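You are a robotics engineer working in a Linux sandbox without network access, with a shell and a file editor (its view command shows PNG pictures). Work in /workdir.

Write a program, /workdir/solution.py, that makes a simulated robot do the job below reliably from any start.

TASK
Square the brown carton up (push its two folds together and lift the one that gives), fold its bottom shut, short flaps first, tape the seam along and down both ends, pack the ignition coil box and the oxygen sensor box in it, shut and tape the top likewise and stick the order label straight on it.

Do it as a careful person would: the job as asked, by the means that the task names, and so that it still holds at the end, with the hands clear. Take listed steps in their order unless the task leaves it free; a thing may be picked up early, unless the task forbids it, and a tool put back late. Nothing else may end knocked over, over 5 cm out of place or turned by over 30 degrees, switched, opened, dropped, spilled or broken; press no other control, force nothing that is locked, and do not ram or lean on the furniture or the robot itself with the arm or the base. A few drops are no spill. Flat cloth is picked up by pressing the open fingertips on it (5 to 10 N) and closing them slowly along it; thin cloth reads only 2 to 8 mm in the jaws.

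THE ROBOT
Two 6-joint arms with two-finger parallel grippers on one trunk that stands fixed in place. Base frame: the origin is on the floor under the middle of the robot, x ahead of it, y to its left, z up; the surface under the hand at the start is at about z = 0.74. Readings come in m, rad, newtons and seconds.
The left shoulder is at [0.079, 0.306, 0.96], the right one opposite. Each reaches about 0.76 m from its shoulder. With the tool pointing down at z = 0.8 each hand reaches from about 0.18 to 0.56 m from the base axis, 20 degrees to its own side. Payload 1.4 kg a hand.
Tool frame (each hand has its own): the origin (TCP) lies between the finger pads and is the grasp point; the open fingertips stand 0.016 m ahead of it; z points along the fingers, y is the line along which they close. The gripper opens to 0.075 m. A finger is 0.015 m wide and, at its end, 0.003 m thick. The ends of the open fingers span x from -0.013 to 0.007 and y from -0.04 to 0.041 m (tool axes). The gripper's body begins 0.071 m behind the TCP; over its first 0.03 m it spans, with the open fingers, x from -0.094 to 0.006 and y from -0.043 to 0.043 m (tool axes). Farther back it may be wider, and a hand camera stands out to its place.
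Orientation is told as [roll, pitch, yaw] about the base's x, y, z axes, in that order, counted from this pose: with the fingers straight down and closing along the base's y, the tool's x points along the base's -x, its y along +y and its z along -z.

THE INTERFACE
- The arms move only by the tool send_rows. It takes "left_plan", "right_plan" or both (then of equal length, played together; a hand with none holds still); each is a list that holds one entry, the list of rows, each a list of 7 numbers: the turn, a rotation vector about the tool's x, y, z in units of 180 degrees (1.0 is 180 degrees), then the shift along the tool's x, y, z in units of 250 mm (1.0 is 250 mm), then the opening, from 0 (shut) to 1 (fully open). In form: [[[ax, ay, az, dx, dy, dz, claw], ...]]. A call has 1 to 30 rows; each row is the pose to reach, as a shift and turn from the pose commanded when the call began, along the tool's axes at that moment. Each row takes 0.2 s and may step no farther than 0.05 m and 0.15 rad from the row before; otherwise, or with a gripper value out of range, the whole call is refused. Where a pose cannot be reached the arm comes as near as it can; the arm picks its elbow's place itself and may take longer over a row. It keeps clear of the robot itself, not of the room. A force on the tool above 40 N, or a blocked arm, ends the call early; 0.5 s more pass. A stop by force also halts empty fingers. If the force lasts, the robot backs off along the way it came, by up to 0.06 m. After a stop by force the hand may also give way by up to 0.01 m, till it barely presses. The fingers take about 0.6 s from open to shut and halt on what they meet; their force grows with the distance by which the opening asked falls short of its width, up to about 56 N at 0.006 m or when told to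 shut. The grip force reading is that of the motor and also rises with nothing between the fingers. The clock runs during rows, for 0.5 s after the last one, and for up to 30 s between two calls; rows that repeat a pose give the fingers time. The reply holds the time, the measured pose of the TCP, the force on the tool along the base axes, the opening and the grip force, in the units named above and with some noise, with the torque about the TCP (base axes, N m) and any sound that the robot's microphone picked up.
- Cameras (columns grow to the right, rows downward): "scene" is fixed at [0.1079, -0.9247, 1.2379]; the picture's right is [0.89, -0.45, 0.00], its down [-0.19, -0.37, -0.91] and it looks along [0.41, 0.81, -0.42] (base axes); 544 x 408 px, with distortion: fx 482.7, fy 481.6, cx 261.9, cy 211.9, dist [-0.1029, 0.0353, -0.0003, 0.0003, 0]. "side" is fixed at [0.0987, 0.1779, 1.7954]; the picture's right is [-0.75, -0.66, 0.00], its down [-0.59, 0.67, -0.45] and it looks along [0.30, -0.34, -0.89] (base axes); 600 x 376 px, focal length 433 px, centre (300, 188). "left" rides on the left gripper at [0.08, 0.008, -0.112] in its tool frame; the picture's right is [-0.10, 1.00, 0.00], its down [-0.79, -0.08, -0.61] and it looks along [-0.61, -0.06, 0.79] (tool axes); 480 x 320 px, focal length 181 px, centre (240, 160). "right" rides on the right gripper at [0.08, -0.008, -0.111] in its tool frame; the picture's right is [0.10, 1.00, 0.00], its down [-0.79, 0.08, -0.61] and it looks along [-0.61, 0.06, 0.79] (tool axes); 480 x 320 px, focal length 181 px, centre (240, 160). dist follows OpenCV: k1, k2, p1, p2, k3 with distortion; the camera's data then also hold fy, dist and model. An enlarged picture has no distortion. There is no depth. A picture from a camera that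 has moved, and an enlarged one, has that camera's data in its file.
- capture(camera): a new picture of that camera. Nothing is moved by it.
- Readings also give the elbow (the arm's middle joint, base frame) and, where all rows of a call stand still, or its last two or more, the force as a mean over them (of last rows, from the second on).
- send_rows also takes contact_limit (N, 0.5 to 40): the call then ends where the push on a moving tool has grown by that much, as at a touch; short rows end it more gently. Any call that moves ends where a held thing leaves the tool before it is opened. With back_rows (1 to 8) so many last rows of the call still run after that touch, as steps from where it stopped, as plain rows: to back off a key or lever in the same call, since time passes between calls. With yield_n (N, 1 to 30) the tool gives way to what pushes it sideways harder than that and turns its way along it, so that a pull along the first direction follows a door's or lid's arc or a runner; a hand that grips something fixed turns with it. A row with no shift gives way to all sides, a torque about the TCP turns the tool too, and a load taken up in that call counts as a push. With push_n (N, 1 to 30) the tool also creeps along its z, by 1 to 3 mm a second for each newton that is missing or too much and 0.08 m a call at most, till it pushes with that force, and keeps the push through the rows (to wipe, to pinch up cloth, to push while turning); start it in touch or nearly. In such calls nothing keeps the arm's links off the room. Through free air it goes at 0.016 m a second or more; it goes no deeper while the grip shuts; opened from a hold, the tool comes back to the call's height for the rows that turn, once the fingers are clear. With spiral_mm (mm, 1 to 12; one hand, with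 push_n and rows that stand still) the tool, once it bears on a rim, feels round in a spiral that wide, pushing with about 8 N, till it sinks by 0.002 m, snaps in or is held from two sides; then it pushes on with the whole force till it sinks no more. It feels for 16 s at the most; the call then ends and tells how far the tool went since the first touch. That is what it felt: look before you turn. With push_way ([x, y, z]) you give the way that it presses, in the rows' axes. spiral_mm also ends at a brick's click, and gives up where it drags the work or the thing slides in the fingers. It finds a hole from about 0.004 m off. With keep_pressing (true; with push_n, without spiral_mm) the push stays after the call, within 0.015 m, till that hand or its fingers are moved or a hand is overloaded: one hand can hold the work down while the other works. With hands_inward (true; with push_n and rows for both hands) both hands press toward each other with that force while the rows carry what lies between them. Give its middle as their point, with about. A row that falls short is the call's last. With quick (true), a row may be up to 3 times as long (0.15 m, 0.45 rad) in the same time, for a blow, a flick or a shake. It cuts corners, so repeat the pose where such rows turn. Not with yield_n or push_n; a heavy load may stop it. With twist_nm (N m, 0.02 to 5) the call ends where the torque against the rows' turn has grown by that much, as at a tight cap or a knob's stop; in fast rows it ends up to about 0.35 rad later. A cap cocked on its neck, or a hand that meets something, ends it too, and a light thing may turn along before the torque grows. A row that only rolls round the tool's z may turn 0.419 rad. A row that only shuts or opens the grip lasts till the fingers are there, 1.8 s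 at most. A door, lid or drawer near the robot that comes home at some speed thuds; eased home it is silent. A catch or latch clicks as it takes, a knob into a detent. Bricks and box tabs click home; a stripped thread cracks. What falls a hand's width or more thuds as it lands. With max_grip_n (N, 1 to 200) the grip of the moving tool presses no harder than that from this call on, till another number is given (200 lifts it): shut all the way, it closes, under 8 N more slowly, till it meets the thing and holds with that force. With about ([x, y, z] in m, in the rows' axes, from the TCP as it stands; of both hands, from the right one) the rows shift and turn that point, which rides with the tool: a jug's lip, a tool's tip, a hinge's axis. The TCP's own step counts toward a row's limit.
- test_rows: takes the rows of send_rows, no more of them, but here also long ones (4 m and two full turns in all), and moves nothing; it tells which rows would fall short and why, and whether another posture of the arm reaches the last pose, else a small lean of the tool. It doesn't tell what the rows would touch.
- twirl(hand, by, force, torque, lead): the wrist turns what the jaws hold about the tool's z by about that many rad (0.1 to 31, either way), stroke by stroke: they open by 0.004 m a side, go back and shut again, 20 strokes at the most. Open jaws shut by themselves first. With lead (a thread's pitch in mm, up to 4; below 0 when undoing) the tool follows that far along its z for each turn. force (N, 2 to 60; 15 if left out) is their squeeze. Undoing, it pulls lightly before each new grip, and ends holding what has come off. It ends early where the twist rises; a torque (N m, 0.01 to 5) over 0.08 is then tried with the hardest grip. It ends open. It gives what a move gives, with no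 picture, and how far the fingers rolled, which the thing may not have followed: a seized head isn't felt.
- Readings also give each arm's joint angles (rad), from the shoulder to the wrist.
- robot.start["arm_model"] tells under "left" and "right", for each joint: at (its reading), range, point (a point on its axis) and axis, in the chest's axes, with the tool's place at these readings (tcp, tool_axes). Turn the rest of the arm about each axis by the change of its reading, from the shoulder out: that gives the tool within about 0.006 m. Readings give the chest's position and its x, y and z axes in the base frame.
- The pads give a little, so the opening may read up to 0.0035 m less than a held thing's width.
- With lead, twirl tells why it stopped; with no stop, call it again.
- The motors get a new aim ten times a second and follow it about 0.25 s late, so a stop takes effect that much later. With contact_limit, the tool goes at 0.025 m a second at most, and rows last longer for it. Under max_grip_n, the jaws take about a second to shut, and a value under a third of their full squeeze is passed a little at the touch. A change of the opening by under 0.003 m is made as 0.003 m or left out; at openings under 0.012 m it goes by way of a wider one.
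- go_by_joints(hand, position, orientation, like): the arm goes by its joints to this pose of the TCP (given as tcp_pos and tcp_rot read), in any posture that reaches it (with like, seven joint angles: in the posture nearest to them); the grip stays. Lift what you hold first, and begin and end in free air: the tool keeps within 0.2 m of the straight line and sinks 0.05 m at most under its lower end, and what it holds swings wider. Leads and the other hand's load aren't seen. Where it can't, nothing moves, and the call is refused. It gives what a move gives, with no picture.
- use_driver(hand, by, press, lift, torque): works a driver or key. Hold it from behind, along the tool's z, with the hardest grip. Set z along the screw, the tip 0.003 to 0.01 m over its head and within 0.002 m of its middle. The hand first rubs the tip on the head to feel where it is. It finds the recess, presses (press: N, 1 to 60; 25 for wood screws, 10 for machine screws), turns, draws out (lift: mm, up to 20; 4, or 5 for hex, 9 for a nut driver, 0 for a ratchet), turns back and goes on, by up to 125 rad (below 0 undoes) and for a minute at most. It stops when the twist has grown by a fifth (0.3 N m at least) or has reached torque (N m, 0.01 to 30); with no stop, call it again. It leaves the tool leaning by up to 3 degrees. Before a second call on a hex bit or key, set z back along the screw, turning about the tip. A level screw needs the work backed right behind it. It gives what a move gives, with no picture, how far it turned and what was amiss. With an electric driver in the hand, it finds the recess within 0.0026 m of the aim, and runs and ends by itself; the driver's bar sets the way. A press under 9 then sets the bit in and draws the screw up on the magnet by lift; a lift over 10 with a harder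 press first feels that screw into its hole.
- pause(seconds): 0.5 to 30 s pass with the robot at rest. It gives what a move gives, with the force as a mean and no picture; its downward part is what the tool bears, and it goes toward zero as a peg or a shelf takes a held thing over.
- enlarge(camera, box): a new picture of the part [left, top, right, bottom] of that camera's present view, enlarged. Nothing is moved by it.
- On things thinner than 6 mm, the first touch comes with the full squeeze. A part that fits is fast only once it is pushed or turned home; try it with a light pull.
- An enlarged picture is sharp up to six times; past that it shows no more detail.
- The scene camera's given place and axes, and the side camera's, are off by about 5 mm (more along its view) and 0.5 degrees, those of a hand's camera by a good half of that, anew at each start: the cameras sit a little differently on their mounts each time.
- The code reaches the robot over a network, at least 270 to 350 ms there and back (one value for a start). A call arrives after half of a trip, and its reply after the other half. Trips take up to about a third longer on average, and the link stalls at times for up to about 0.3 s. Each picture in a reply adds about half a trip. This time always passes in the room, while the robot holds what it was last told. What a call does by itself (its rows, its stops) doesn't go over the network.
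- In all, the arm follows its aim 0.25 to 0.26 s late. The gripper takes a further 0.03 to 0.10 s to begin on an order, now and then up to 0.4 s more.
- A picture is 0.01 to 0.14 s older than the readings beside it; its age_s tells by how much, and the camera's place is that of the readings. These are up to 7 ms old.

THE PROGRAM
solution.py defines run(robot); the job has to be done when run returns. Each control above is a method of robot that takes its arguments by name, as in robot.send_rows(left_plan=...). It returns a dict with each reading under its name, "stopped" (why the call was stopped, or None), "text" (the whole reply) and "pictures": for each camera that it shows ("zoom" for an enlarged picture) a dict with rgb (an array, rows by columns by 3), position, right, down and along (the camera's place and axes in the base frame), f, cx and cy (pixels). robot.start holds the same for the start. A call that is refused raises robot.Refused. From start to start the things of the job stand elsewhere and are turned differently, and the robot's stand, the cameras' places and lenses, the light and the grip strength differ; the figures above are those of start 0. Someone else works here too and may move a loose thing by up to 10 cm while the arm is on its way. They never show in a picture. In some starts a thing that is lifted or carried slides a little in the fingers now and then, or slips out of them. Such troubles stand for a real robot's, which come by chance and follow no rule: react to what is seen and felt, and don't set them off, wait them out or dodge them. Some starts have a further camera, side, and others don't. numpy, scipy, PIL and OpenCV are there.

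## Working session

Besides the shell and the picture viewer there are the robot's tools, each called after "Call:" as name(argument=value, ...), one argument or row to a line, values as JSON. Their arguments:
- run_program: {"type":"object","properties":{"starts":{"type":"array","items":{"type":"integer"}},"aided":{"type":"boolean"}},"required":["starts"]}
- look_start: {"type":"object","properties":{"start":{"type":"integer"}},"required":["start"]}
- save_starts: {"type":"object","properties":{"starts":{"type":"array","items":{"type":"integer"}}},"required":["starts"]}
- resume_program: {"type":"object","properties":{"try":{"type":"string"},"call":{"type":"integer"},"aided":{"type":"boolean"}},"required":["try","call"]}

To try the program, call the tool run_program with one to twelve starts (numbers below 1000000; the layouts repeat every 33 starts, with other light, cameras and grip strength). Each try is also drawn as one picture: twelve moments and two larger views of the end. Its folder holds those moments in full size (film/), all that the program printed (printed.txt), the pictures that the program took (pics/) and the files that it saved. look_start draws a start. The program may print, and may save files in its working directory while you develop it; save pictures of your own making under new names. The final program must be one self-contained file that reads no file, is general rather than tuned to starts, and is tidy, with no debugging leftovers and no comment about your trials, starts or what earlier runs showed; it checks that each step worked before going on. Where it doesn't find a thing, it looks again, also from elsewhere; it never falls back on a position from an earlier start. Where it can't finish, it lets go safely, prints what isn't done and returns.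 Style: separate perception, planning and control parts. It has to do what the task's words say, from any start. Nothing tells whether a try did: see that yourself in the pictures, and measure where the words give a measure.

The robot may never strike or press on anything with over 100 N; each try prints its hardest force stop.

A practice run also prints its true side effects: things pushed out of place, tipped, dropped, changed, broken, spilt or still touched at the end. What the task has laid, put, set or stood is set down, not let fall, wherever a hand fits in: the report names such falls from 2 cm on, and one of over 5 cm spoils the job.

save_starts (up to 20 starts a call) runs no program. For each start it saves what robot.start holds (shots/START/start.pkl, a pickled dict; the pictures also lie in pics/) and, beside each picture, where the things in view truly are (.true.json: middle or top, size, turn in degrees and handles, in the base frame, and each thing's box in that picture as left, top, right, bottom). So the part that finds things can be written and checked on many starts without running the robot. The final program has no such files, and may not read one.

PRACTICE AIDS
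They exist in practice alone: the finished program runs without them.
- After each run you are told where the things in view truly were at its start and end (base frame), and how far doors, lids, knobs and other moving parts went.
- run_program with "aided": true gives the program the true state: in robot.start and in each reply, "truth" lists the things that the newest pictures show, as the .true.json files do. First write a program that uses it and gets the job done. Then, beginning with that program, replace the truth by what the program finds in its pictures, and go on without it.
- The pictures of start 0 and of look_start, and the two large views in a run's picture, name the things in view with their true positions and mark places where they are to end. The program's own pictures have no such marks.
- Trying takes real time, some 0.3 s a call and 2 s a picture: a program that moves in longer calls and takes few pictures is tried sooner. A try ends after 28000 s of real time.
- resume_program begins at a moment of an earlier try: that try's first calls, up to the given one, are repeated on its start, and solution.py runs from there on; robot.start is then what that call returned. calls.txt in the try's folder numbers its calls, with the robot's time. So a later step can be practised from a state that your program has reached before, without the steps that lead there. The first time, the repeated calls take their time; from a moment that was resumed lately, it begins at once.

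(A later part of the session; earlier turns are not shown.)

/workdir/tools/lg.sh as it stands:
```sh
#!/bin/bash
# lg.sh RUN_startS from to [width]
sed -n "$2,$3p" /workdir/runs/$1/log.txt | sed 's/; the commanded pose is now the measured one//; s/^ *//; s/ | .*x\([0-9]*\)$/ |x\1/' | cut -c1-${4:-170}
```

```bash
cd /workdir && cat src/d_strokes.py; cat exp/dev.py
```

```text
def tan(degrees):
    return math.tan(rad(degrees))


def dragging(hand, frames, spot):
    """A fingertip presses on a spot of the flat carton and leads it through the frames."""
    def at(F, height, force=NONE):
        point = apply(F, (*spot, 2 * BOARD + height))
        out = unit((point - hand.kin.base) * (1, 1, 0))
        return eased(hand, touch(np.eye(4), tool_axes(out * 0.15 - Z, -out), point, force, width=0))
    pulls = [unit(apply(B, (*spot, 0)) - apply(A, (*spot, 0)) + 0.002 * Z) * (3, 3, 0) for A, B in zip(frames, frames[1:])]
    return ([at(frames[0], 0.04), at(frames[0], 0.004), at(frames[0], 0, -7 * Z)]
            + [at(F, 0, pull - 7 * Z) for F, pull in zip(frames[1:], pulls)] + [at(frames[-1], 0), at(frames[-1], 0.05)])


def hooking(hand, thing, end, camera):
    """The shut fingers go behind one end of the thing and draw it toward the shoulder."""
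    far, axes = -np.sign(apply(inv(thing.frame), hand.kin.base)[1]), tool_axes(-Z, X * camera)
    return [eased(hand, touch(thing.frame, axes, end + (0, far * (thing.width / 2 + y), z), at=NONE, width=0), NONE)
            for y, z in ((0.012, 0.09), (0.012, 0.03), (0.012, 0), (-0.06, 0), (-0.045, 0.07))]


class Squaring:
    """The left fingertip stops the left fold, while the right fold is pushed against it and lifted in the right jaws' notch."""
    END, LEFT_TIP, RIGHT_TIP = (LENGTH + WIDTH) / 2, TIP - 0.003 * Y, TIP + 0.007 * Y

    def __init__(self, frame):
        self.left_frame = self.right_frame = frame

    @staticmethod
    def axes(lean, forward):
        return rot(Y, -rad(forward)) @ rot(X, rad(lean)) @ DOWN

    def left(self, push, lean=30, out=0.0, up=0.0):
        return touch(self.left_frame, self.axes(-lean, 5), vec(0, self.END + out, 0.003 + up),
                     vec(0, -push, 0 if up else -5), self.LEFT_TIP, width=0)

    def right(self, angle, push, lift, lean=45, out=0.0, up=0.0):
        turn = rot(X, -rad(angle))
        return touch(self.right_frame, self.axes(lean, 3 + angle / 10), vec(0, WIDTH - self.END, 0.004 + up) - turn @ Y * (WIDTH + out),
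                     turn @ (0, push, lift), self.RIGHT_TIP, width=0.008)

    def feel(self, left, right, angle):
        """Takes the places of the folds from fingertips that touch them and the table."""
        self.left_frame = shifted(self.left_frame, left.point(self.LEFT_TIP) - apply(self.left(0).T, self.LEFT_TIP))
        self.right_frame = shifted(self.right_frame, right.point(self.RIGHT_TIP) - apply(self.right(angle, 0, 0).T, self.RIGHT_TIP))

    def opening(self, angle):
        start = [row for row in ((2, 22, -2), (8, 22, 0.8), (14, 16, 1), (22, 11, 1.2), (33, 9, 1.4), (45, 8, 1.6)) if row[0] >= angle]
        arc = [row for row in ((60, 4, 7, 45), (75, 2.5, 8, 45), (90, 1, 10, 45), (103, 0.5, 12, 40)) if row[0] >= angle]
        return ([self.left(push * math.cos(rad(a)), 30 - a / 6) for a, push, _ in start] + [self.left(push, 24) for _, push, _, _ in arc],
                [self.right(*row) for row in start] + [self.right(a, push, 1.7, lean) for a, _, push, lean in arc])

    def overbending(self):
        """Past square, so that the tube springs back to square."""
        return ([self.right(*row) for row in ((115, 11, 1.8, 33), (127, 8, 2, 26), (140, 4.5, 2, 20), (152, 2, 2, 15))]
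                + [self.right(a, 0, 0, 15, out) for a, out in ((135, 0.005), (120, 0.01), (105, 0.02), (95, 0.04))])


def sliding(hand, start, goal):
    """A fingertip at the foot of a side wall; the right one is the higher, so that the tube stays open."""
    left, lean, height = (1, 32, 0.007) if hand.side == 'left' else (-1, 48, 0.018)

    def at(F, out=0.0, up=0.0, push=0.0):
        return eased(hand, touch(F, Squaring.axes(-left * lean, 5), vec(-0.01, WIDTH / 2 + left * (0.111 + out), height + up), -Y * left * push, width=0))
    return [at(start, 0.03, 0.12), at(start, 0.015), at(start), at(start, push=4), at(goal, push=4), at(goal), at(goal, 0.012), at(goal, 0.03, 0.17)]


def by_upper_flap(F, crease, pitch, back=0.05, **more):
    """The jaws hold the flap that points at the robot, with its crease at that place of the frame F."""
    return touch(F, tool_axes(rot(Y, rad(pitch)) @ X, -Y), vec(*crease), at=Z * back, **more)


def onto_upper_flap(F, crease):
    return ([by_upper_flap(F, crease + (-0.02, 0, 0.09), 45, 0.09, width=OPEN)]
            + [by_upper_flap(F, crease + (x, 0, z), 25) for x, z in ((-0.055, 0.012), (-0.045, -0.013), (0, -0.018))]
            + [by_upper_flap(F, crease, 15, width=0.019)])


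def vaulting(start, crease, end, length):
    """The tube is lifted till it hangs by its flap, and tipped onto its other end."""
    rise = math.hypot(WIDTH, length) + 0.02 - crease[2]
    lift = [by_upper_flap(start, crease + (x, y, rise * share), pitch)
            for x, y, share, pitch in ((0, 0.008, 0.38, 38), (0.01, 0.016, 0.77, 60), (0.02, 0.016, 1, 78))]
    return lift + [by_upper_flap(end, rot(Y, -rad(tilt)) @ (WIDTH, y, length) + (-WIDTH / 2, 0, up), 78)
                   for tilt, y, up in ((18, 0, 0.025), (16, 0.003, 0), (8, 0.008, 0), (0, 0.012, 0))]


def ramping(hand, crease, depth, swivel):
    """The slanted back of the shut fingers folds a short flap in, and their tip bends it on into the tube."""
    def at(point, lean, force=NONE, up_finger=0.0):
        contact = vec(-0.003 - up_finger, 0, 0.016 - up_finger)
        axes = tool_axes(-Z - X * tan(lean), rot(Z, rad(swivel)) @ -X)
        return eased(hand, touch(crease, axes, vec(*point), vec(*force), contact, width=0), contact)
    folding = [at((0.003, 0, height), 30, up_finger=0.014) for height in (0.125, 0.087)]
    folding += [at(rot(Y, rad(a)) @ (-0.002, 0, FLAP), lean, (down * tan(45 - lean), 0, -down), 0.014)
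                for a, lean, down in ((0, 30, 7), (20, 30, 8), (40, 30, 8), (55, 33, 7), (70, 36, 6), (85, 38, 6))]
    folding += [at((x, 0, z), lean, (-out, 0, -down)) for x, z, lean, down, out in
                ((0.057, 0.002, 20, 6, 0), (0.057, 0, 0, 6, 0), (0.054, -0.015, 0, 5, 0), (0.052, -depth, 0, 4, 1))]
    return folding + [at((0.054, 0, -0.02), 0, -2 * Z), at((0.057, 0, 0), 0), at((0.057, 0, 0.035), 0), at((0.057, 0, 0.1), 15)]


def by_flap_end(crease, angle, pitch, torque=0.0, out=0.0, **more):
    """The jaws hold a long flap from its left end, so lightly set in that they miss the flap opposite."""
    up, end = rot(Y, rad(angle)) @ Z, Y * np.sign(crease[:3, 1] @ (-0.5, 1, 0))
    point, force = up * 0.068 + end * (LENGTH / 2 - 0.029 + 0.0004 * pitch + out), -Z * (torque / 0.15 + 1.5 * bool(torque))
    return touch(crease, tool_axes(-end - up * tan(pitch), -up), point - up * tan(pitch) * 0.02, force,
                 torque=Y * torque + np.cross(end * 0.05 - point, force), **more)


def onto_flap(crease, angle, pitch):
    return [by_flap_end(crease, angle, pitch, out=0.065, width=OPEN if angle < 25 else 0.03), by_flap_end(crease, angle, pitch)]


def rolling_over(crease, angle, pitch):
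    """A long flap is rolled nearly flat, and back to where it will rest."""
    rolls = ((15, 0.2), (32, 0.4), (45, 0.5), (60, 0.55), (70, 0.55), (77, 0.55), (45, 0))
    return [*onto_flap(crease, angle, pitch), *[by_flap_end(crease, max(a, angle), pitch, torque) for a, torque in rolls],
            by_flap_end(crease, 45, pitch, out=0.055)]


def leading(crease, angle, pitch, shift):
    return [*onto_flap(crease, angle, pitch), *[by_flap_end(blend(crease, shift @ crease, s), angle, pitch) for s in (1 / 3, 2 / 3, 1)],
            by_flap_end(shifted(shift @ crease, 0.004 * Z), angle, pitch, out=0.055)]


def bridging(top, height, press=0.0):
    """One fingertip on each short flap."""
    return touch(top, tool_axes(X * tan(28) - Z, -X), vec(0.015, 0, height), -Z * press, width=OPEN)


def straddling(top, height, press=0.0, width=OPEN, across=0.0, along=0.06):
    """One fingertip on each long flap."""
    return touch(top, tool_axes(-Z - Y * tan(33), Y), vec(across, along, height), -Z * press, width=width)


def steadying(top, height, press=0.0, push=0.0):
    """The shut fingers hold the carton down beside the gun's track."""
    return touch(top, tool_axes((-tan(38), -tan(40), -1), Y), vec(0.056, 0, height), vec(0, push, -press), width=0)


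def shutting(top, ajar):
    rows = ((0.045, 0), (0.038, 3, 0.065), (0.03, 7, 0.05), (0.022, 11, 0.04), (0.012, 15, 0.033)) if ajar else ((0.02, 0, 0.03), (0.002, 2, 0.03))
    return [straddling(top, *row) for row in ((0.06, 0), *rows, (0.004, 19, 0.03))]


def stepping_aside(top):
    return [straddling(top, 0.008, 0, 0.03), straddling(top, 0.04, 0, 0.03), straddling(top, 0.04, 0, 0, 0.09, 0.04),
            steadying(top, 0.03), steadying(top, 0.002, 3), steadying(top, 0.002, 18)]


class Taping:
    """The gun's roller runs up one end wall, along the seam and down the other; it passes the corners in the air."""
    END, TOP, DEPTH, GIVE = 0.1215, 0.014, -0.048, 0.0004

    def __init__(self, top, grasp):
        self.top, self.grasp, self.roller = top, grasp, apply(inv(grasp), Gun.ROLLER)

    def at(self, along, height, lean, push=0.0, press=0.0):
        axes = rot(X, -rad(lean)) @ tool_axes(-X, -Z) @ self.grasp[:3, :3]
        return touch(self.top, axes, vec(0, along + self.GIVE * push, height), vec(0, push, -press), self.roller)

    def miss(self, hand):
        """How far the roller lies from its aim, in the carton's axes."""
        return (hand.point(self.roller) - apply(hand.aim.T, self.roller)) @ self.top[:3, :3]

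    def feel(self, hand, axis):
        """Takes the place of a face from the roller that presses on it."""
        if abs(self.miss(hand) @ axis) > 0.018:
            raise Setback('the roller has not met the carton')
        self.top = self.top @ pose(np.eye(3), self.miss(hand) * axis)

    def onto_first_end(self):
        return [self.at(-0.16, -0.02, -3), self.at(-0.14, self.DEPTH, -3), self.at(-self.END, self.DEPTH, -3), self.at(-self.END, self.DEPTH, -3, 6)]

    def onto_top(self):
        return [self.at(-self.END, self.DEPTH, -3, 6), self.at(-self.END, -0.012, -3, 6), self.at(-0.126, -0.012, -3), self.at(-0.14, 0, -2),
                self.at(-0.135, 0.03, 0), self.at(-0.097, 0.032, 3), self.at(-0.097, self.TOP, 3), self.at(-0.097, self.TOP, 3, 0, 7)]

    def to_middle(self):
        return [self.at(-0.097, self.TOP, 3, 0.5, 7), self.at(-0.01, self.TOP, 5, 0.5, 7)]

    def to_corner(self):
        return [self.at(0.045, self.TOP, 25, 1, 7), self.at(0.086, self.TOP, 45, 1.2, 6.5)]

    def round_corner(self):
        return [self.at(0.099, self.TOP, 48, 1.2, 6), self.at(0.106, 0.024, 50), self.at(0.142, 0.024, 54), self.at(0.142, -0.018, 56)]

    def onto_second_end(self):
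        return [self.at(self.END, -0.018, 56), self.at(self.END, -0.018, 56, -6)]

    def cutting(self):
        return [self.at(self.END, -0.018, 56, -6)] + [self.at(self.END, self.DEPTH, lean, -6, 1) for lean in (56, 46, 38, 30)]

    def leaving(self):
        return [self.at(0.15, self.DEPTH, 35), self.at(0.15, 0.06, 30), self.at(0.05, 0.09, 15)]


def turning(hand, top, out=0.0, up=0.0, push=0.0):
    """A fingertip near a corner of the end wall on the hand's own side."""
    left, axes = (1, tool_axes(-Z - Y * 0.55, -X)) if hand.side == 'left' else (-1, tool_axes(-Z + Y * 0.1, Y))
    return eased(hand, touch(top, axes, vec(0.055 * left, (0.112 + out) * left, up - 0.02), -Y * push * left, width=0))


def pinching(hand, F, x, z, out=0.0, push=0.0):
    """A fingertip that points at an end wall, as a pivot for the carton."""
    left, way = (1, (0.15, -0.8, -0.56)) if hand.side == 'left' else (-1, (0.3, 0.8, -0.52))
    return eased(hand, touch(F, tool_axes(way, -X), vec(x, (0.109 + out) * left, z), vec(0, -left, 0.06) * push, width=0))


def packing(hand, item, frame, first, camera):
    """The first item is set against the far wall, the second beside it; camera is the sign of the camera's end."""
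    tilt, entry, across = (22, 0.014, 0.062 - item.width / 2) if first else (6, -0.008, item.width / 2 - 0.041)
    axes = rot(Y, -rad(tilt)) @ rot(Z, camera * math.pi / 2) @ grasp_at(NONE, Item.LEAN)[:3, :3]
    floor = 2 * BOARD + item.handle[2] * math.cos(rad(tilt)) + item.width / 2 * math.sin(rad(tilt))
    return [eased(hand, touch(frame, axes, vec(x, 0.015 * camera, floor + height), at=NONE), NONE)
            for x, height in ((entry, 0.2), (entry, 0.16), (entry, 0.12), (across, 0.06), (across, 0.002))]


def label_grasps():
    """The jaws, one above the other, at the near end of a label that lies along x."""
    for pitch, swivel, camera in itertools.product((5, 10, 15, 20, 25), (0, 15, -15, 30, -30, 45, -45, 60, -60), (1, -1)):
        way = rot(Z, rad(swivel)) @ X
        yield touch(np.eye(4), tool_axes(way - Z * tan(pitch), np.cross(Z, way) * camera), -0.04 * X).T


def by_label_end(F, grasp, back, up, width=None):
    return Aim(F @ shifted(grasp, Z * up - unit(grasp[:3, 2] * (1, 1, 0)) * back), width=width)


def lifting_label(F, grasp):
    return [by_label_end(F, grasp, *row) for row in ((0.04, 0.05, 0.036), (0.025, 0.004), (0, 0), (0.005, 0.02), (0.01, 0.1), (0.01, 0.18))]


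def laying_label(F, grasp):
    return [by_label_end(F, grasp, *row) for row in ((0, 0.14), (0, 0.07), (0, 0.02), (0, 0.024, 0.015), (0.03, 0.03), (0.05, 0.08))]


def dabbing(hand, F, along, height, press=0.0):
    """Two fingertips side by side on a label that lies along the x of F."""
    return eased(hand, touch(F, tool_axes(-Z - X * 0.1, -X), vec(along, 0, height), -Z * press, width=0.032))


import os, time, pickle, json, traceback, io, sys
np.set_printoptions(precision=3, suppress=True, linewidth=200)
TRUTH = {}; DEV = dict(t=0, calls=0, look=0, seen=set())
def log(*a):
    with open('log.txt', 'a') as f: print(*a, file=f)
def mm(v): return '[%s]' % ' '.join('%.0f' % (1000 * x) for x in v)
def dg(v): return '[%s]' % ' '.join('%.1f' % math.degrees(x) for x in v)
def note_truth(r):
    t = r.get('truth')
    if t is None: return
    DEV['seen'] = set()
    for x in (t['things'] if isinstance(t, dict) else t): TRUTH[x['name']] = dict(x, when=DEV['t']); DEV['seen'].add(x['name'])
class Proxy:
    def __init__(s, robot):
        s.robot, s.start, s.Refused = robot, robot.start, robot.Refused; note_truth(robot.start)
    def __getattr__(s, name):
        def call(**k):
            DEV['calls'] += 1
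            if time.time() - BEGUN > LIMIT: raise RuntimeError('real time limit')
            try: r = getattr(s.robot, name)(**k)
            except s.Refused as e: log('   REFUSED', name, str(e)[:300]); raise
            DEV['t'] = r.get('time_s', DEV['t']); note_truth(r)
            if 'left_ft_force' in r: DEV['reply'] = {k: v for k, v in r.items() if k != 'pictures'}
            extra = [l for l in r['text'].split('\n') if l and not l.startswith(('left_', 'right_', 'chest', 'time_s', 'left joints', 'right joints', 'truth'))]
            if extra and name not in ('capture', 'enlarge'): log('   TEXT', name, str(extra)[:330])
            return r
        return call
class _P(pickle.Pickler):
    def persistent_id(s, o):
        if isinstance(o, Proxy): return 'robot'
        if isinstance(o, type) and globals().get(o.__name__) is o and o.__module__ == Proxy.__module__: return o.__name__
    def reducer_override(s, o):
        if isinstance(o, Picture):
            d = {k: v for k, v in vars(o).items() if k not in ('rgb', 'light', 'warm', 'green', 'maps', 'free')}
            return _Pic, (d, cv2.imencode('.jpg', o.rgb, [cv2.IMWRITE_JPEG_QUALITY, 96, cv2.IMWRITE_JPEG_SAMPLING_FACTOR, cv2.IMWRITE_JPEG_SAMPLING_FACTOR_444])[1], cv2.imencode('.png', (np.clip(o.free, 0, 9) * 1000).astype(np.uint16))[1])
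        return NotImplemented
class _Pic:
    def __new__(cls, d, rgb, free):
        p = Picture(dict(rgb=cv2.imdecode(rgb, 1), right=X, down=Y, along=Z, position=Z, f=1, cx=0, cy=0), ''); vars(p).update(d)
        p.free = cv2.imdecode(free, -1).astype(np.float32) / 1000
        return p
def dump(o, f):
    with open(f, 'wb') as h: _P(h).dump(o)
def undump(f, robot=None):
    class U(pickle.Unpickler):
        def persistent_load(s, i): return robot if i == 'robot' else globals()[i]
    return U(open(f, 'rb')).load()
def overlay(p, things, scale=1.5):
    im = p.rgb[:, :, ::-1].copy(); im = cv2.resize(im, None, fx=scale, fy=scale, interpolation=cv2.INTER_CUBIC)
    e = Edges(p, [x for t in things for x in t.parts], [T for t in things for T in t.poses(t.state)])
    for u, o in zip(e.U, e.outline): cv2.circle(im, tuple(np.round(((u + .5) * scale - .5) * 16).astype(int)), 18, (0, 0, 255) if o else (255, 255, 0), -1, cv2.LINE_AA, 4)
    return im
def fresh(n): return TRUTH.get(n) if n in TRUTH and DEV['t'] - TRUTH[n]['when'] < 3 else None
def flaps_truth(end=''):
    s = ''
    for n in ['left wall'] + ['%s %s flap' % (a, e) for e in ('bottom', 'top') for a in ('front', 'right', 'back', 'left')]:
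        t = fresh('brown carton ' + n)
        if t and abs(t['now']) > 1.5 and (end in n or 'wall' in n): s += ' %s=%.0f' % (''.join(w[0] for w in n.split()[:2]), t['now'])
    return s
def true_roller(h):
    g, c = fresh('red tape gun'), TRUTH.get('brown carton')
    if not (g and c): return ''
    top = DEV['job'].carton.top; R = rot(Z, yaw_of(top) + wrap(rad(c['yaw'] + 90) - yaw_of(top), math.pi))
    mid = c['centre'] - R[:, 0] * 0.07675 * np.sign((c['centre'] - top[:3, 3]) @ R[:, 0]); mid[2] = top[2, 3]
    G = (h.pose @ inv(h.grasp))[:3, :3]; a, b = G @ unit((-0.093, -0.0192, 0)), unit(np.subtract(g['handles'][0], g['centre']))
    return ' R' + mm((g['centre'] + from_rotvec(np.cross(a, b)) @ G @ (Gun.ROLLER * (1, 1, 0)) - mid) @ R)
def versus(t):
    s = '%s %s %s' % (t.name.split()[-2 if 'box' in t.name else -1], mm(t.state[:2]), dg(t.state[2:]))
    if isinstance(t, Held):
        d = inv(t.hand.grasp) @ t.grasp; s = 'HELD slip %s %s' % (mm(d[:3, 3]), dg(rotvec(d[:3, :3])))
        if 'job' in DEV: s += ' roller %s%s' % (mm(apply(inv(DEV['job'].carton.top) @ t.poses(t.state)[0], Gun.ROLLER)), true_roller(t.hand))
    elif isinstance(t, Carton):
        P = t.poses(t.state); E = [min((T[:3, 3] - x['centre'] for T in P[:4]), key=np.linalg.norm) for x in map(fresh, ('brown carton', 'brown carton back wall', 'brown carton left wall', 'brown carton right wall')) if x]
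        x = fresh('brown carton')
        if E: s += ' E%s' % mm(np.mean(E, 0))
        if x: s += ' %.0f t%s' % (wrap(math.degrees(t.state[2]) - x['yaw'] - 90, 180), x['tilt'])
        s += flaps_truth('top' if t.stance >= 2 else '')
    else:
        x = fresh({'tape gun': 'red tape gun'}.get(t.name, t.name))
        if x and t.name != 'leaflet': s += ' E%s %.0f t%s' % (mm(t.state[:2] - x['centre'][:2]), wrap(math.degrees(t.state[2]) - x['yaw'], 90), x['tilt'])
    return s
def hooks():
    _match, _fit, _play, _travel = Eyes.match, fit, Rig.play, Rig.travel
    def fit2(things, spreads, pictures, doubt):
        r = _fit(things, spreads, pictures, doubt); DEV['fits'].append((r, list(pictures), r[0] @ np.linalg.solve(doubt, r[0])))
        if len(DEV['fits']) == 1:
            ims = [overlay(p, things) for p in pictures]; ims = [cv2.resize(im, (640, 427), interpolation=cv2.INTER_AREA) for im in ims]
            ims += [0 * ims[0]] * (-len(ims) % 3)
            cv2.imwrite('m%03d.jpg' % DEV['look'], np.vstack([np.hstack(ims[i:i + 3]) for i in range(0, len(ims), 3)]))
        return r
    globals()['fit'] = fit2
    def match(self, things, spreads, pictures, *a, **k):
        DEV['look'] += 1; DEV['fits'] = []; dump((things, spreads, pictures, self.calibration, dict(TRUTH)), 'm%03d.pkl' % DEV['look'])
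        ok = _match(self, things, spreads, pictures, *a, **k)
        q = ' > '.join(' '.join('%s%d/%d' % (p.camera[:2], f, n) for p, f, n in zip(ps, *r[2].sum(1))) + ' x%.0f' % chi for r, ps, chi in DEV['fits'][:1] + DEV['fits'][1:][-1:])
        log('  m%d %s %s | %s' % (DEV['look'], 'ok' if ok else 'NO', ' ; '.join(versus(t) for t in things), q))
        return ok
    Eyes.match = match
    def play(self, plans, **o):
        try: return _play(self, plans, **o)
        finally:
            f = [x for x in traceback.extract_stack() if x.name not in ('go', 'travel', 'play', 'move', 'grip', 'line_up', 'pinch')][-1]
            s = '    . %.0f c%d %s:%d' % (DEV['t'], DEV['calls'], f.name, f.lineno)
            for h in plans: s += ' |%s %s e%s F[%s] w%.1f' % (h.side[0], mm(h.point()), mm(h.point() - apply(h.aim.T, TIP)), ' '.join('%.0f' % v for v in DEV['reply'][h.side + '_ft_force']), h.width * 1000)
            if f.name == 'tape' and self.right in plans: s += true_roller(self.right)
            x = fresh('brown carton')
            log(s + (' C%s %.0f t%s' % (mm(x['centre']), x['yaw'], x['tilt']) if x else '') + flaps_truth('top' if DEV['job'].carton.stance >= 2 else ''))
    Rig.play = play
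def run(robot):
    robot = Proxy(robot); hooks(); t0 = time.time(); first = 0
    if RESUME:
        global STOP
        c = [(undump('/workdir/runs/%s/s%02d.pkl' % r[:2], robot), r) for r in RESUME]
        (job, dev), r = min(c, key=lambda c: abs(c[0][1]['t'] - robot.start['time_s'])); DEV.update(dev); first, STOP = r[1:]
        if first <= 20: job.label = None
        job.rig.read(robot.start); [job.rig.relax(h) for h in job.rig.hands]
    else: job = Job(robot)
    DEV['job'] = job
    for i, (name, f, *a) in list(enumerate(job.steps() + [('end', None)]))[first:]:
        dump((job, {k: DEV[k] for k in ('calls', 'look', 't')}), 's%02d.pkl' % i)
        log('STEP %d %s t=%.0f call=%d real=%.0f' % (i, name, DEV['t'], DEV['calls'], time.time() - t0))
        try:
            if i >= STOP or not f: extra(job); break
            if not RETRY: f(*a)
            elif not job.attempt(name, f, *a): log('GAVE UP'); break
        except Exception as e:
            log('FAILED', repr(e), [(x.name, x.lineno) for x in traceback.extract_tb(e.__traceback__)][1:]); break
RESUME, STOP, RETRY = None, 99, False
def extra(job): pass
_tc, _ai = tape_contrast, area_inside
def tape_contrast(carton, pictures):
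    c = _tc(carton, pictures); log('  TAPE', ' '.join('%.0f' % (100 * v) for v in c))
    return c if STRICT else c * 0 + 1
def area_inside(item, carton, pictures):
    a = _ai(item, carton, pictures); log('  INSIDE %s %.2f' % (item.name, a))
    return a if STRICT else 1
_feel = Taping.feel
def _f(self, hand, axis): log('  FEEL', mm(self.miss(hand))); _feel(self, hand, axis)
Taping.feel = _f
STRICT, BEGUN, LIMIT = True, time.time(), 2900
_print = print
def print(*a, **k):
    if 'file' not in k: log('PRINT', *a, [(x.name, x.lineno) for x in traceback.extract_tb(sys.exc_info()[2])][1:5])
    else: _print(*a, **k)
```

```bash
cd /workdir && tools/lg.sh 067_start3 36 60 250; echo ....; tools/lg.sh 067_start3 192 240 250
```

```text
. 94 c42 square_up:1815 |l [421 -0 739] e[2 8 -3] F[-0 6 6] w0.0 |r [432 -212 893] e[4 -28 5] F[-0 -8 18] w8.4 C[428 -109 743] -88 t1 lw=93 lt=3
. 97 c43 square_up:1816 |l [414 132 882] e[-1 1 -0] F[2 -1 -1] w0.0 C[428 -110 742] -88 t0 lw=99
. 100 c44 watch:1580 |l [351 93 1101] e[2 0 2] F[1 0 -0] w74.8 C[428 -110 742] -88 t0 lw=100
TEXT send_rows ['stops so far: 1, the hardest at 40 N', 'stopped in row 18 (right hand): the force on the tool passed its limit at 40 N (the readings are from after the stop)']
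TEXT go_by_joints ['stops so far: 1, the hardest at 40 N']
. 106 c46 square_up:1819 |r [474 -102 851] e[1 -0 1] F[0 -1 1] w8.0 C[431 -101 742] -84 t0 lw=134
PRINT Trying to square the carton up: stopped in row 18 (right hand): the force on the tool passed its limit at 40 N (the readings are from after the stop) [('square_up', 1819), ('go', 1560), ('move', 1508), ('play', 2189)]
TEXT send_rows ['stops so far: 1, the hardest at 40 N']
. 107 c47 let_go:1639 |r [477 -103 853] e[3 -1 1] F[-3 -0 1] w8.0 C[433 -100 742] -83 t0 lw=133
TEXT send_rows ['stops so far: 1, the hardest at 40 N']
. 109 c48 let_go:1640 |r [477 -104 853] e[3 -1 2] F[-2 -0 0] w27.9 C[432 -89 742] -82 t0 lw=132
TEXT send_rows ['stops so far: 1, the hardest at 40 N']
. 111 c49 let_go:1641 |r [449 -116 914] e[3 -0 -4] F[0 0 -1] w27.9 C[405 -47 742] -80 t0 lw=88
TEXT send_rows ['stops so far: 1, the hardest at 40 N']
. 115 c50 watch:1580 |r [336 -289 1026] e[3 -1 2] F[-0 0 0] w74.5 C[405 -47 742] -80 t0 lw=87
TEXT send_rows ['stops so far: 1, the hardest at 40 N']
. 118 c51 look_round:1624 |l [316 174 1050] e[2 1 -4] F[1 1 1] w74.8 C[405 -47 742] -80 t0 lw=87
TEXT send_rows ['stops so far: 1, the hardest at 40 N']
. 121 c52 look_round:1624 |r [320 -425 1050] e[0 1 -0] F[-1 0 -1] w74.5 C[405 -47 742] -80 t0 lw=87
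TEXT send_rows ['stops so far: 1, the hardest at 40 N']
. 126 c57 look_round:1624 |l [360 -10 1059] e[1 1 3] F[-1 2 -1] w74.8 C[405 -47 742] -80 t0 lw=87
TEXT send_rows ['stops so far: 1, the hardest at 40 N']
. 128 c58 look_round:1624 |r [370 -419 1065] e[-2 -3 1] F[-2 0 -1] w74.5 C[405 -47 742] -80 t0 lw=87
m12 ok carton [414 -127] [9.6 87.5 0.0 0.0 0.0 -0.0] E[-4 -5 -0] -0 t0 lw=87 |x5
m13 ok coil [387 318] [-59.6] E[-2 -6] -1 t0 |x0
....
TEXT send_rows ['stops so far: 1, the hardest at 40 N']
. 417 c165 seize:1691 |r [433 -652 758] e[-3 3 3] F[-2 2 1] w75.0 C[374 -163 866] -38 t90 lw=89 fb=44 rb=87 bb=45 lb=87
TEXT send_rows ['stops so far: 1, the hardest at 40 N']
. 420 c166 seize:1692 |r [432 -653 755] e[-4 2 1] F[0 1 0] w21.8 C[374 -163 866] -38 t90 lw=89 fb=44 rb=87 bb=45 lb=87
TEXT send_rows ['stops so far: 1, the hardest at 40 N']
. 421 c167 take:1701 |r [434 -652 783] e[-3 2 -1] F[0 -1 -5] w21.8 C[374 -163 866] -38 t90 lw=89 fb=44 rb=87 bb=45 lb=87
TEXT send_rows ['heard: thud', 'stops so far: 1, the hardest at 40 N', 'stopped in row 16 (right hand): the held thing left the tool']
TEXT go_by_joints ['stops so far: 1, the hardest at 40 N']
. 427 c169 tape:1949 |r [570 -481 1045] e[-0 -1 -1] F[0 -0 -1] w0.0 R[-93 -296 -103] C[374 -163 866] -38 t90 lw=89 fb=44 rb=87 bb=45 lb=87
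PRINT Trying to tape the bottom: stopped in row 16 (right hand): the held thing left the tool [('tape', 1949), ('travel', 1566), ('travel', 1524), ('play', 2189)]
TEXT send_rows ['stops so far: 1, the hardest at 40 N']
. 428 c170 let_go:1639 |l [377 -76 1011] e[3 -2 -0] F[-2 3 -2] w75.0 C[374 -163 866] -38 t90 lw=89 fb=44 rb=87 bb=45 lb=87
TEXT send_rows ['stops so far: 1, the hardest at 40 N']
. 430 c171 let_go:1640 |l [377 -76 1011] e[3 -2 -0] F[-1 2 -1] w75.0 C[374 -163 866] -38 t90 lw=89 fb=44 rb=87 bb=45 lb=87
TEXT send_rows ['stops so far: 1, the hardest at 40 N']
. 432 c172 let_go:1641 |l [353 -55 1078] e[5 -1 2] F[-1 0 -2] w75.0 C[374 -163 866] -38 t90 lw=89 fb=44 rb=87 bb=45 lb=87
TEXT send_rows ['stops so far: 1, the hardest at 40 N']
. 435 c173 watch:1580 |l [349 91 1096] e[-0 -2 -3] F[2 -0 2] w75.0 C[374 -163 866] -38 t90 lw=89 fb=44 rb=87 bb=45 lb=87
TEXT send_rows ['stops so far: 1, the hardest at 40 N']
. 439 c174 watch:1580 |r [327 -289 1021] e[-6 -0 -3] F[2 -0 0] w75.0 C[374 -163 866] -38 t90 lw=89 fb=44 rb=87 bb=45 lb=87
TEXT send_rows ['stops so far: 1, the hardest at 40 N']
. 442 c175 look_round:1624 |l [315 173 1052] e[1 -1 -3] F[1 -0 1] w75.0 C[374 -163 866] -38 t90 lw=89 fb=44 rb=87 bb=45 lb=87
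TEXT send_rows ['stops so far: 1, the hardest at 40 N']
. 445 c176 look_round:1624 |r [319 -424 1046] e[-1 2 -4] F[-2 1 -1] w75.0 C[374 -163 866] -38 t90 lw=89 fb=44 rb=87 bb=45 lb=87
TEXT send_rows ['stops so far: 1, the hardest at 40 N']
. 450 c181 look_round:1624 |l [361 -6 1057] e[3 5 1] F[-2 1 -2] w75.0 C[374 -163 866] -38 t90 lw=89 fb=44 rb=87 bb=45 lb=87
TEXT send_rows ['stops so far: 1, the hardest at 40 N']
. 452 c182 look_round:1624 |r [337 -419 1072] e[1 -1 1] F[-1 2 -2] w75.0 C[374 -163 866] -38 t90 lw=89 fb=44 rb=87 bb=45 lb=87
m33 ok carton [419 -107] [51.8 88.4 43.3 89.0 46.0 85.5] E[-3 -4 -1] -0 t90 lw=89 fb=44 rb=87 bb=45 lb=87 |x1
m34 ok coil [387 319] [-59.6] E[-2 -5] -1 t0 |x1
m35 ok sensor [349 145] [-88.7] E[-3 -3] -1 t0 |x1
m36 ok label [509 227] [0.8] E[-5 -4] -0 t0 |x0
m37 NO gun [473 -617] [25.1] |x1
m38 ok gun [609 -499] [47.6] |x1
m39 ok leaflet [673 -178] [-8.2] |x3
TEXT send_rows ['stops so far: 1, the hardest at 40 N']
. 473 c187 tape:1947 |l [375 -71 1013] e[3 -1 -3] F[2 -2 2] w75.0 C[374 -163 866] -38 t90 lw=89 fb=44 rb=87 bb=45 lb=87
TEXT send_rows ['stops so far: 1, the hardest at 40 N']
. 479 c188 seize:1688 |r [589 -551 853] e[-1 -2 9] F[-2 2 0] w75.0 C[374 -163 866] -38 t90 lw=89 fb=44 rb=87 bb=45 lb=87
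m40 ok gun [612 -499] [52.0] E[-54 -15] 7 t0 |x6
. 479 c190 seize:1691 |r [589 -550 853] e[-1 -2 9] F[-2 2 0] w75.0 C[374 -163 866] -38 t90 lw=89 fb=44 rb=87 bb=45 lb=87
PRINT Trying to tape the bottom: a pose is out of the right hand's reach [('tape', 1948), ('take', 1699), ('seize', 1691), ('go', 1560)]
TEXT send_rows ['stops so far: 1, the hardest at 40 N']
. 481 c191 let_go:1639 |l [375 -69 1012] e[-0 2 -0] F[0 -1 1] w75.0 C[374 -163 866] -38 t90 lw=89 fb=44 rb=87 bb=45 lb=87
TEXT send_rows ['stops so far: 1, the hardest at 40 N']
. 483 c192 let_go:1640 |l [375 -69 1012] e[-0 2 -1] F[-0 1 -1] w75.0 C[374 -163 866] -38 t90 lw=89 fb=44 rb=87 bb=45 lb=87
TEXT send_rows ['stops so far: 1, the hardest at 40 N']
. 486 c193 let_go:1641 |l [349 -51 1076] e[-0 -0 -2] F[-0 1 -2] w75.0 C[374 -163 866] -38 t90 lw=89 fb=44 rb=87 bb=45 lb=87
TEXT send_rows ['stops so far: 1, the hardest at 40 N']
```

```bash
cd /workdir && tools/lg.sh 067_start9 316 350 230; echo ....; tools/lg.sh 067_start23 405 470 230
```

```text
. 1062 c399 tape:1947 |l [364 -72 937] e[-1 1 -6] F[2 -1 0] w74.5 C[468 -55 792] -40 t90 lw=90 ft=46 rt=87 bt=44 lt=87
. 1070 c401 seize:1688 |r [386 -715 849] e[1 -4 5] F[-1 3 -1] w75.0 C[468 -55 792] -40 t90 lw=90 ft=46 rt=87 bt=44 lt=87
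m64 ok gun [421 -676] [24.0] E[-7 3] 0 t0 |x3
. 1074 c405 seize:1691 |r [384 -717 757] e[-0 -3 3] F[0 -1 1] w75.0 C[468 -55 792] -40 t90 lw=90 ft=46 rt=87 bt=44 lt=87
. 1077 c406 seize:1692 |r [384 -716 755] e[-1 -2 1] F[-1 2 1] w21.9 C[468 -55 792] -40 t90 lw=90 ft=46 rt=87 bt=44 lt=87
. 1078 c407 take:1701 |r [384 -714 782] e[0 -0 -2] F[2 -4 -6] w21.9 C[468 -55 792] -40 t90 lw=90 ft=46 rt=87 bt=44 lt=87
TEXT send_rows ['stopped in row 8 (right hand): the held thing left the tool']
. 1083 c409 tape:1949 |r [492 -626 864] e[-0 -0 0] F[0 -1 -1] w0.0 R[-226 -444 -37] C[468 -55 792] -40 t90 lw=90 ft=46 rt=87 bt=44 lt=87
PRINT Trying to tape the top: stopped in row 8 (right hand): the held thing left the tool [('tape', 1949), ('travel', 1566), ('travel', 1524), ('play', 2189)]
. 1084 c410 let_go:1639 |l [366 -74 935] e[1 -1 -2] F[-2 3 -1] w74.5 C[468 -55 792] -40 t90 lw=90 ft=46 rt=87 bt=44 lt=87
. 1086 c411 let_go:1640 |l [366 -74 935] e[1 -1 -2] F[-0 1 0] w74.5 C[468 -55 792] -40 t90 lw=90 ft=46 rt=87 bt=44 lt=87
. 1089 c412 let_go:1641 |l [342 -52 998] e[2 -1 -5] F[1 -1 -0] w74.5 C[468 -55 792] -40 t90 lw=90 ft=46 rt=87 bt=44 lt=87
. 1090 c413 let_go:1639 |r [491 -626 865] e[-1 0 1] F[0 -0 0] w0.0 C[468 -55 792] -40 t90 lw=90 ft=46 rt=87 bt=44 lt=87
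. 1092 c414 let_go:1640 |r [491 -626 865] e[-1 0 1] F[1 -0 0] w20.0 C[468 -55 792] -40 t90 lw=90 ft=46 rt=87 bt=44 lt=87
. 1094 c415 let_go:1641 |r [459 -630 927] e[-2 1 -3] F[1 -0 -1] w20.0 C[468 -55 792] -40 t90 lw=90 ft=46 rt=87 bt=44 lt=87
. 1097 c416 watch:1580 |l [352 90 1064] e[1 1 -3] F[0 -0 0] w74.5 C[468 -55 792] -40 t90 lw=90 ft=46 rt=87 bt=44 lt=87
. 1103 c417 watch:1580 |r [328 -286 1023] e[-5 2 -1] F[-0 0 0] w75.0 C[468 -55 792] -40 t90 lw=90 ft=46 rt=87 bt=44 lt=87
. 1106 c418 look_round:1624 |l [315 173 1055] e[1 -1 0] F[1 -0 -0] w74.5 C[468 -55 792] -40 t90 lw=90 ft=46 rt=87 bt=44 lt=87
. 1109 c419 look_round:1624 |r [321 -426 1050] e[2 0 -0] F[-1 0 -1] w75.0 C[468 -55 792] -40 t90 lw=90 ft=46 rt=87 bt=44 lt=87
. 1114 c424 look_round:1624 |l [354 20 1061] e[-2 1 1] F[-1 1 -1] w74.5 C[468 -55 792] -40 t90 lw=90 ft=46 rt=87 bt=44 lt=87
. 1116 c425 look_round:1624 |r [372 -416 1065] e[-0 -1 0] F[-2 0 -1] w75.0 C[468 -55 792] -40 t90 lw=90 ft=46 rt=87 bt=44 lt=87
m65 ok carton [412 -113] [49.8 90.1 45.4 89.4 46.2 84.8] E[-7 1 0] -0 t90 lw=90 ft=46 rt=87 bt=44 lt=87 |x1
m66 ok label [597 11] [29.5] E[-10 0] -1 t0 |x3
m67 NO gun [421 -676] [24.0] E[-67 -30] -24 t0 |x4
m68 ok gun [482 -640] [47.5] E[-6 6] -0 t0 |x2
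m69 ok leaflet [724 -164] [-8.8] |x4
. 1135 c430 tape:1947 |l [369 -77 946] e[2 -2 3] F[0 -0 1] w74.5 C[468 -55 792] -40 t90 lw=90 ft=46 rt=87 bt=44 lt=87
. 1140 c431 seize:1688 |r [465 -690 848] e[2 -2 4] F[0 0 1] w75.0 C[468 -55 792] -40 t90 lw=90 ft=46 rt=87 bt=44 lt=87
m70 ok gun [485 -642] [48.3] E[-3 4] 0 t0 |x5
. 1140 c434 seize:1691 |r [465 -690 848] e[2 -1 4] F[0 0 1] w75.0 C[468 -55 792] -40 t90 lw=90 ft=46 rt=87 bt=44 lt=87
PRINT Trying to tape the top: a pose is out of the right hand's reach [('tape', 1948), ('take', 1699), ('seize', 1691), ('go', 1560)]
. 1143 c435 let_go:1639 |l [369 -78 947] e[-0 -2 0] F[-1 1 -1] w74.5 C[468 -55 792] -40 t90 lw=90 ft=46 rt=87 bt=44 lt=87
. 1145 c436 let_go:1640 |l [369 -78 946] e[-0 -2 0] F[-1 2 -0] w74.5 C[468 -55 792] -40 t90 lw=90 ft=46 rt=87 bt=44 lt=87
. 1148 c437 let_go:1641 |l [345 -57 1010] e[2 -1 -1] F[0 0 -1] w74.5 C[468 -55 792] -40 t90 lw=90 ft=46 rt=87 bt=44 lt=87
. 1149 c438 let_go:1639 |r [465 -690 845] e[-0 0 -3] F[1 -3 0] w75.0 C[468 -55 792] -40 t90 lw=90 ft=46 rt=87 bt=44 lt=87
....
m80 ok label [405 -142] [-37.9] E[2 2] -1 t0 |x2
STEP 22 put the gun back t=1279 call=491 real=2865
. 1285 c492 seize:1688 |r [457 -668 847] e[8 -1 4] F[1 -1 0] w75.1 C[478 -53 792] -39 t90 lw=89 ft=90 rt=90 bt=90 lt=90
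m81 ok gun [492 -633] [22.4] E[2 5] 0 t0 |x4
. 1289 c496 seize:1691 |r [461 -673 766] e[7 -4 12] F[0 -0 1] w75.1 C[478 -53 792] -39 t90 lw=89 ft=90 rt=90 bt=90 lt=90
. 1291 c497 seize:1692 |r [459 -671 765] e[6 -2 11] F[-3 1 1] w21.8 C[478 -53 792] -39 t90 lw=89 ft=90 rt=90 bt=90 lt=90
. 1293 c498 take:1701 |r [463 -674 796] e[9 -5 12] F[4 -4 -4] w21.8 C[478 -53 792] -39 t90 lw=89 ft=90 rt=90 bt=90 lt=90
TEXT send_rows ['stopped in row 5 (right hand): the held thing left the tool']
. 1297 c500 put:1709 |r [564 -592 929] e[-0 -0 -0] F[0 0 1] w0.0 C[478 -53 792] -39 t90 lw=89 ft=90 rt=90 bt=90 lt=90
PRINT Trying to put the gun back: stopped in row 5 (right hand): the held thing left the tool [('return_gun', 1765), ('carry', 1726), ('put', 1709), ('travel', 1566)]
. 1298 c501 let_go:1639 |r [561 -592 924] e[-3 1 -5] F[3 -3 1] w0.0 C[478 -53 792] -39 t90 lw=89 ft=90 rt=90 bt=90 lt=90
. 1300 c502 let_go:1640 |r [561 -592 924] e[-3 1 -5] F[1 0 -2] w20.0 C[478 -53 792] -39 t90 lw=89 ft=90 rt=90 bt=90 lt=90
. 1303 c503 let_go:1641 |r [522 -608 992] e[-2 0 6] F[-1 1 -1] w20.0 C[478 -53 792] -39 t90 lw=89 ft=90 rt=90 bt=90 lt=90
. 1306 c504 watch:1580 |r [337 -293 1021] e[-4 2 -2] F[1 -2 1] w74.9 C[478 -53 792] -39 t90 lw=89 ft=90 rt=90 bt=90 lt=90
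. 1309 c505 look_round:1624 |l [314 174 1051] e[0 1 -3] F[1 0 0] w74.9 C[478 -53 792] -39 t90 lw=89 ft=90 rt=90 bt=90 lt=90
. 1312 c506 look_round:1624 |r [317 -425 1048] e[-3 1 -2] F[-1 0 -0] w74.9 C[478 -53 792] -39 t90 lw=89 ft=90 rt=90 bt=90 lt=90
. 1316 c511 look_round:1624 |l [353 21 1058] e[-2 2 -2] F[-2 1 -1] w74.9 C[478 -53 792] -39 t90 lw=89 ft=90 rt=90 bt=90 lt=90
. 1319 c512 look_round:1624 |r [371 -445 1036] e[-2 -1 2] F[-1 0 -1] w74.9 C[478 -53 792] -39 t90 lw=89 ft=90 rt=90 bt=90 lt=90
m82 ok carton [432 -112] [50.4 90.4 90.0 90.0 90.0 90.0] E[2 2 0] -1 t90 lw=89 ft=90 rt=90 bt=90 lt=90 |x1
m83 ok gun [551 -652] [11.0] E[-38 27] 26 t0 |x2
m84 ok leaflet [792 -172] [1.7] |x1
. 1325 c517 watch:1580 |l [360 87 1071] e[5 -2 -1] F[1 0 2] w74.9 C[478 -53 792] -39 t90 lw=89 ft=90 rt=90 bt=90 lt=90
. 1328 c518 seize:1688 |r [515 -682 848] e[6 -2 3] F[-2 2 0] w74.9 C[478 -53 792] -39 t90 lw=89 ft=90 rt=90 bt=90 lt=90
m85 ok gun [554 -655] [12.6] E[-35 24] 28 t0 |x3
. 1332 c522 seize:1691 |r [517 -689 767] e[3 -5 11] F[0 -0 1] w74.9 C[478 -53 792] -39 t90 lw=89 ft=90 rt=90 bt=90 lt=90
. 1334 c523 seize:1692 |r [516 -688 763] e[3 -4 7] F[-1 2 0] w0.0 C[478 -53 792] -39 t90 lw=89 ft=90 rt=90 bt=90 lt=90
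PRINT Trying to put the gun back: the tape gun is not in the jaws [('return_gun', 1765), ('carry', 1725), ('take', 1699), ('seize', 1694)]
. 1336 c524 let_go:1639 |r [517 -690 763] e[1 -2 0] F[1 -0 -1] w0.0 C[478 -53 792] -39 t90 lw=89 ft=90 rt=90 bt=90 lt=90
. 1337 c525 let_go:1640 |r [517 -690 763] e[1 -2 1] F[-0 -1 -1] w20.0 C[478 -53 792] -39 t90 lw=89 ft=90 rt=90 bt=90 lt=90
. 1340 c526 let_go:1641 |r [476 -698 821] e[-2 -2 -2] F[-0 1 0] w20.0 C[478 -53 792] -39 t90 lw=89 ft=90 rt=90 bt=90 lt=90
. 1344 c527 watch:1580 |r [340 -295 1024] e[-1 1 1] F[1 -2 2] w75.1 C[478 -53 792] -39 t90 lw=89 ft=90 rt=90 bt=90 lt=90
. 1347 c528 look_round:1624 |l [315 171 1055] e[1 -2 0] F[1 -0 1] w74.9 C[478 -53 792] -39 t90 lw=89 ft=90 rt=90 bt=90 lt=90
. 1350 c529 look_round:1624 |r [320 -427 1050] e[0 -1 -0] F[-0 1 -0] w75.1 C[478 -53 792] -39 t90 lw=89 ft=90 rt=90 bt=90 lt=90
. 1354 c534 look_round:1624 |l [354 22 1056] e[-2 2 -4] F[-1 2 -1] w74.9 C[478 -53 792] -39 t90 lw=89 ft=90 rt=90 bt=90 lt=90
. 1357 c535 look_round:1624 |r [373 -443 1033] e[0 1 -1] F[-3 1 -0] w75.1 C[478 -53 792] -39 t90 lw=89 ft=90 rt=90 bt=90 lt=90
m86 ok carton [432 -112] [50.3 90.4 90.0 90.0 90.0 90.0] E[2 2 0] -1 t90 lw=89 ft=90 rt=90 bt=90 lt=90 |x1
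m87 ok gun [551 -652] [10.9] E[-38 27] 26 t0 |x1
m88 ok leaflet [792 -172] [1.7] |x1
GAVE UP
```

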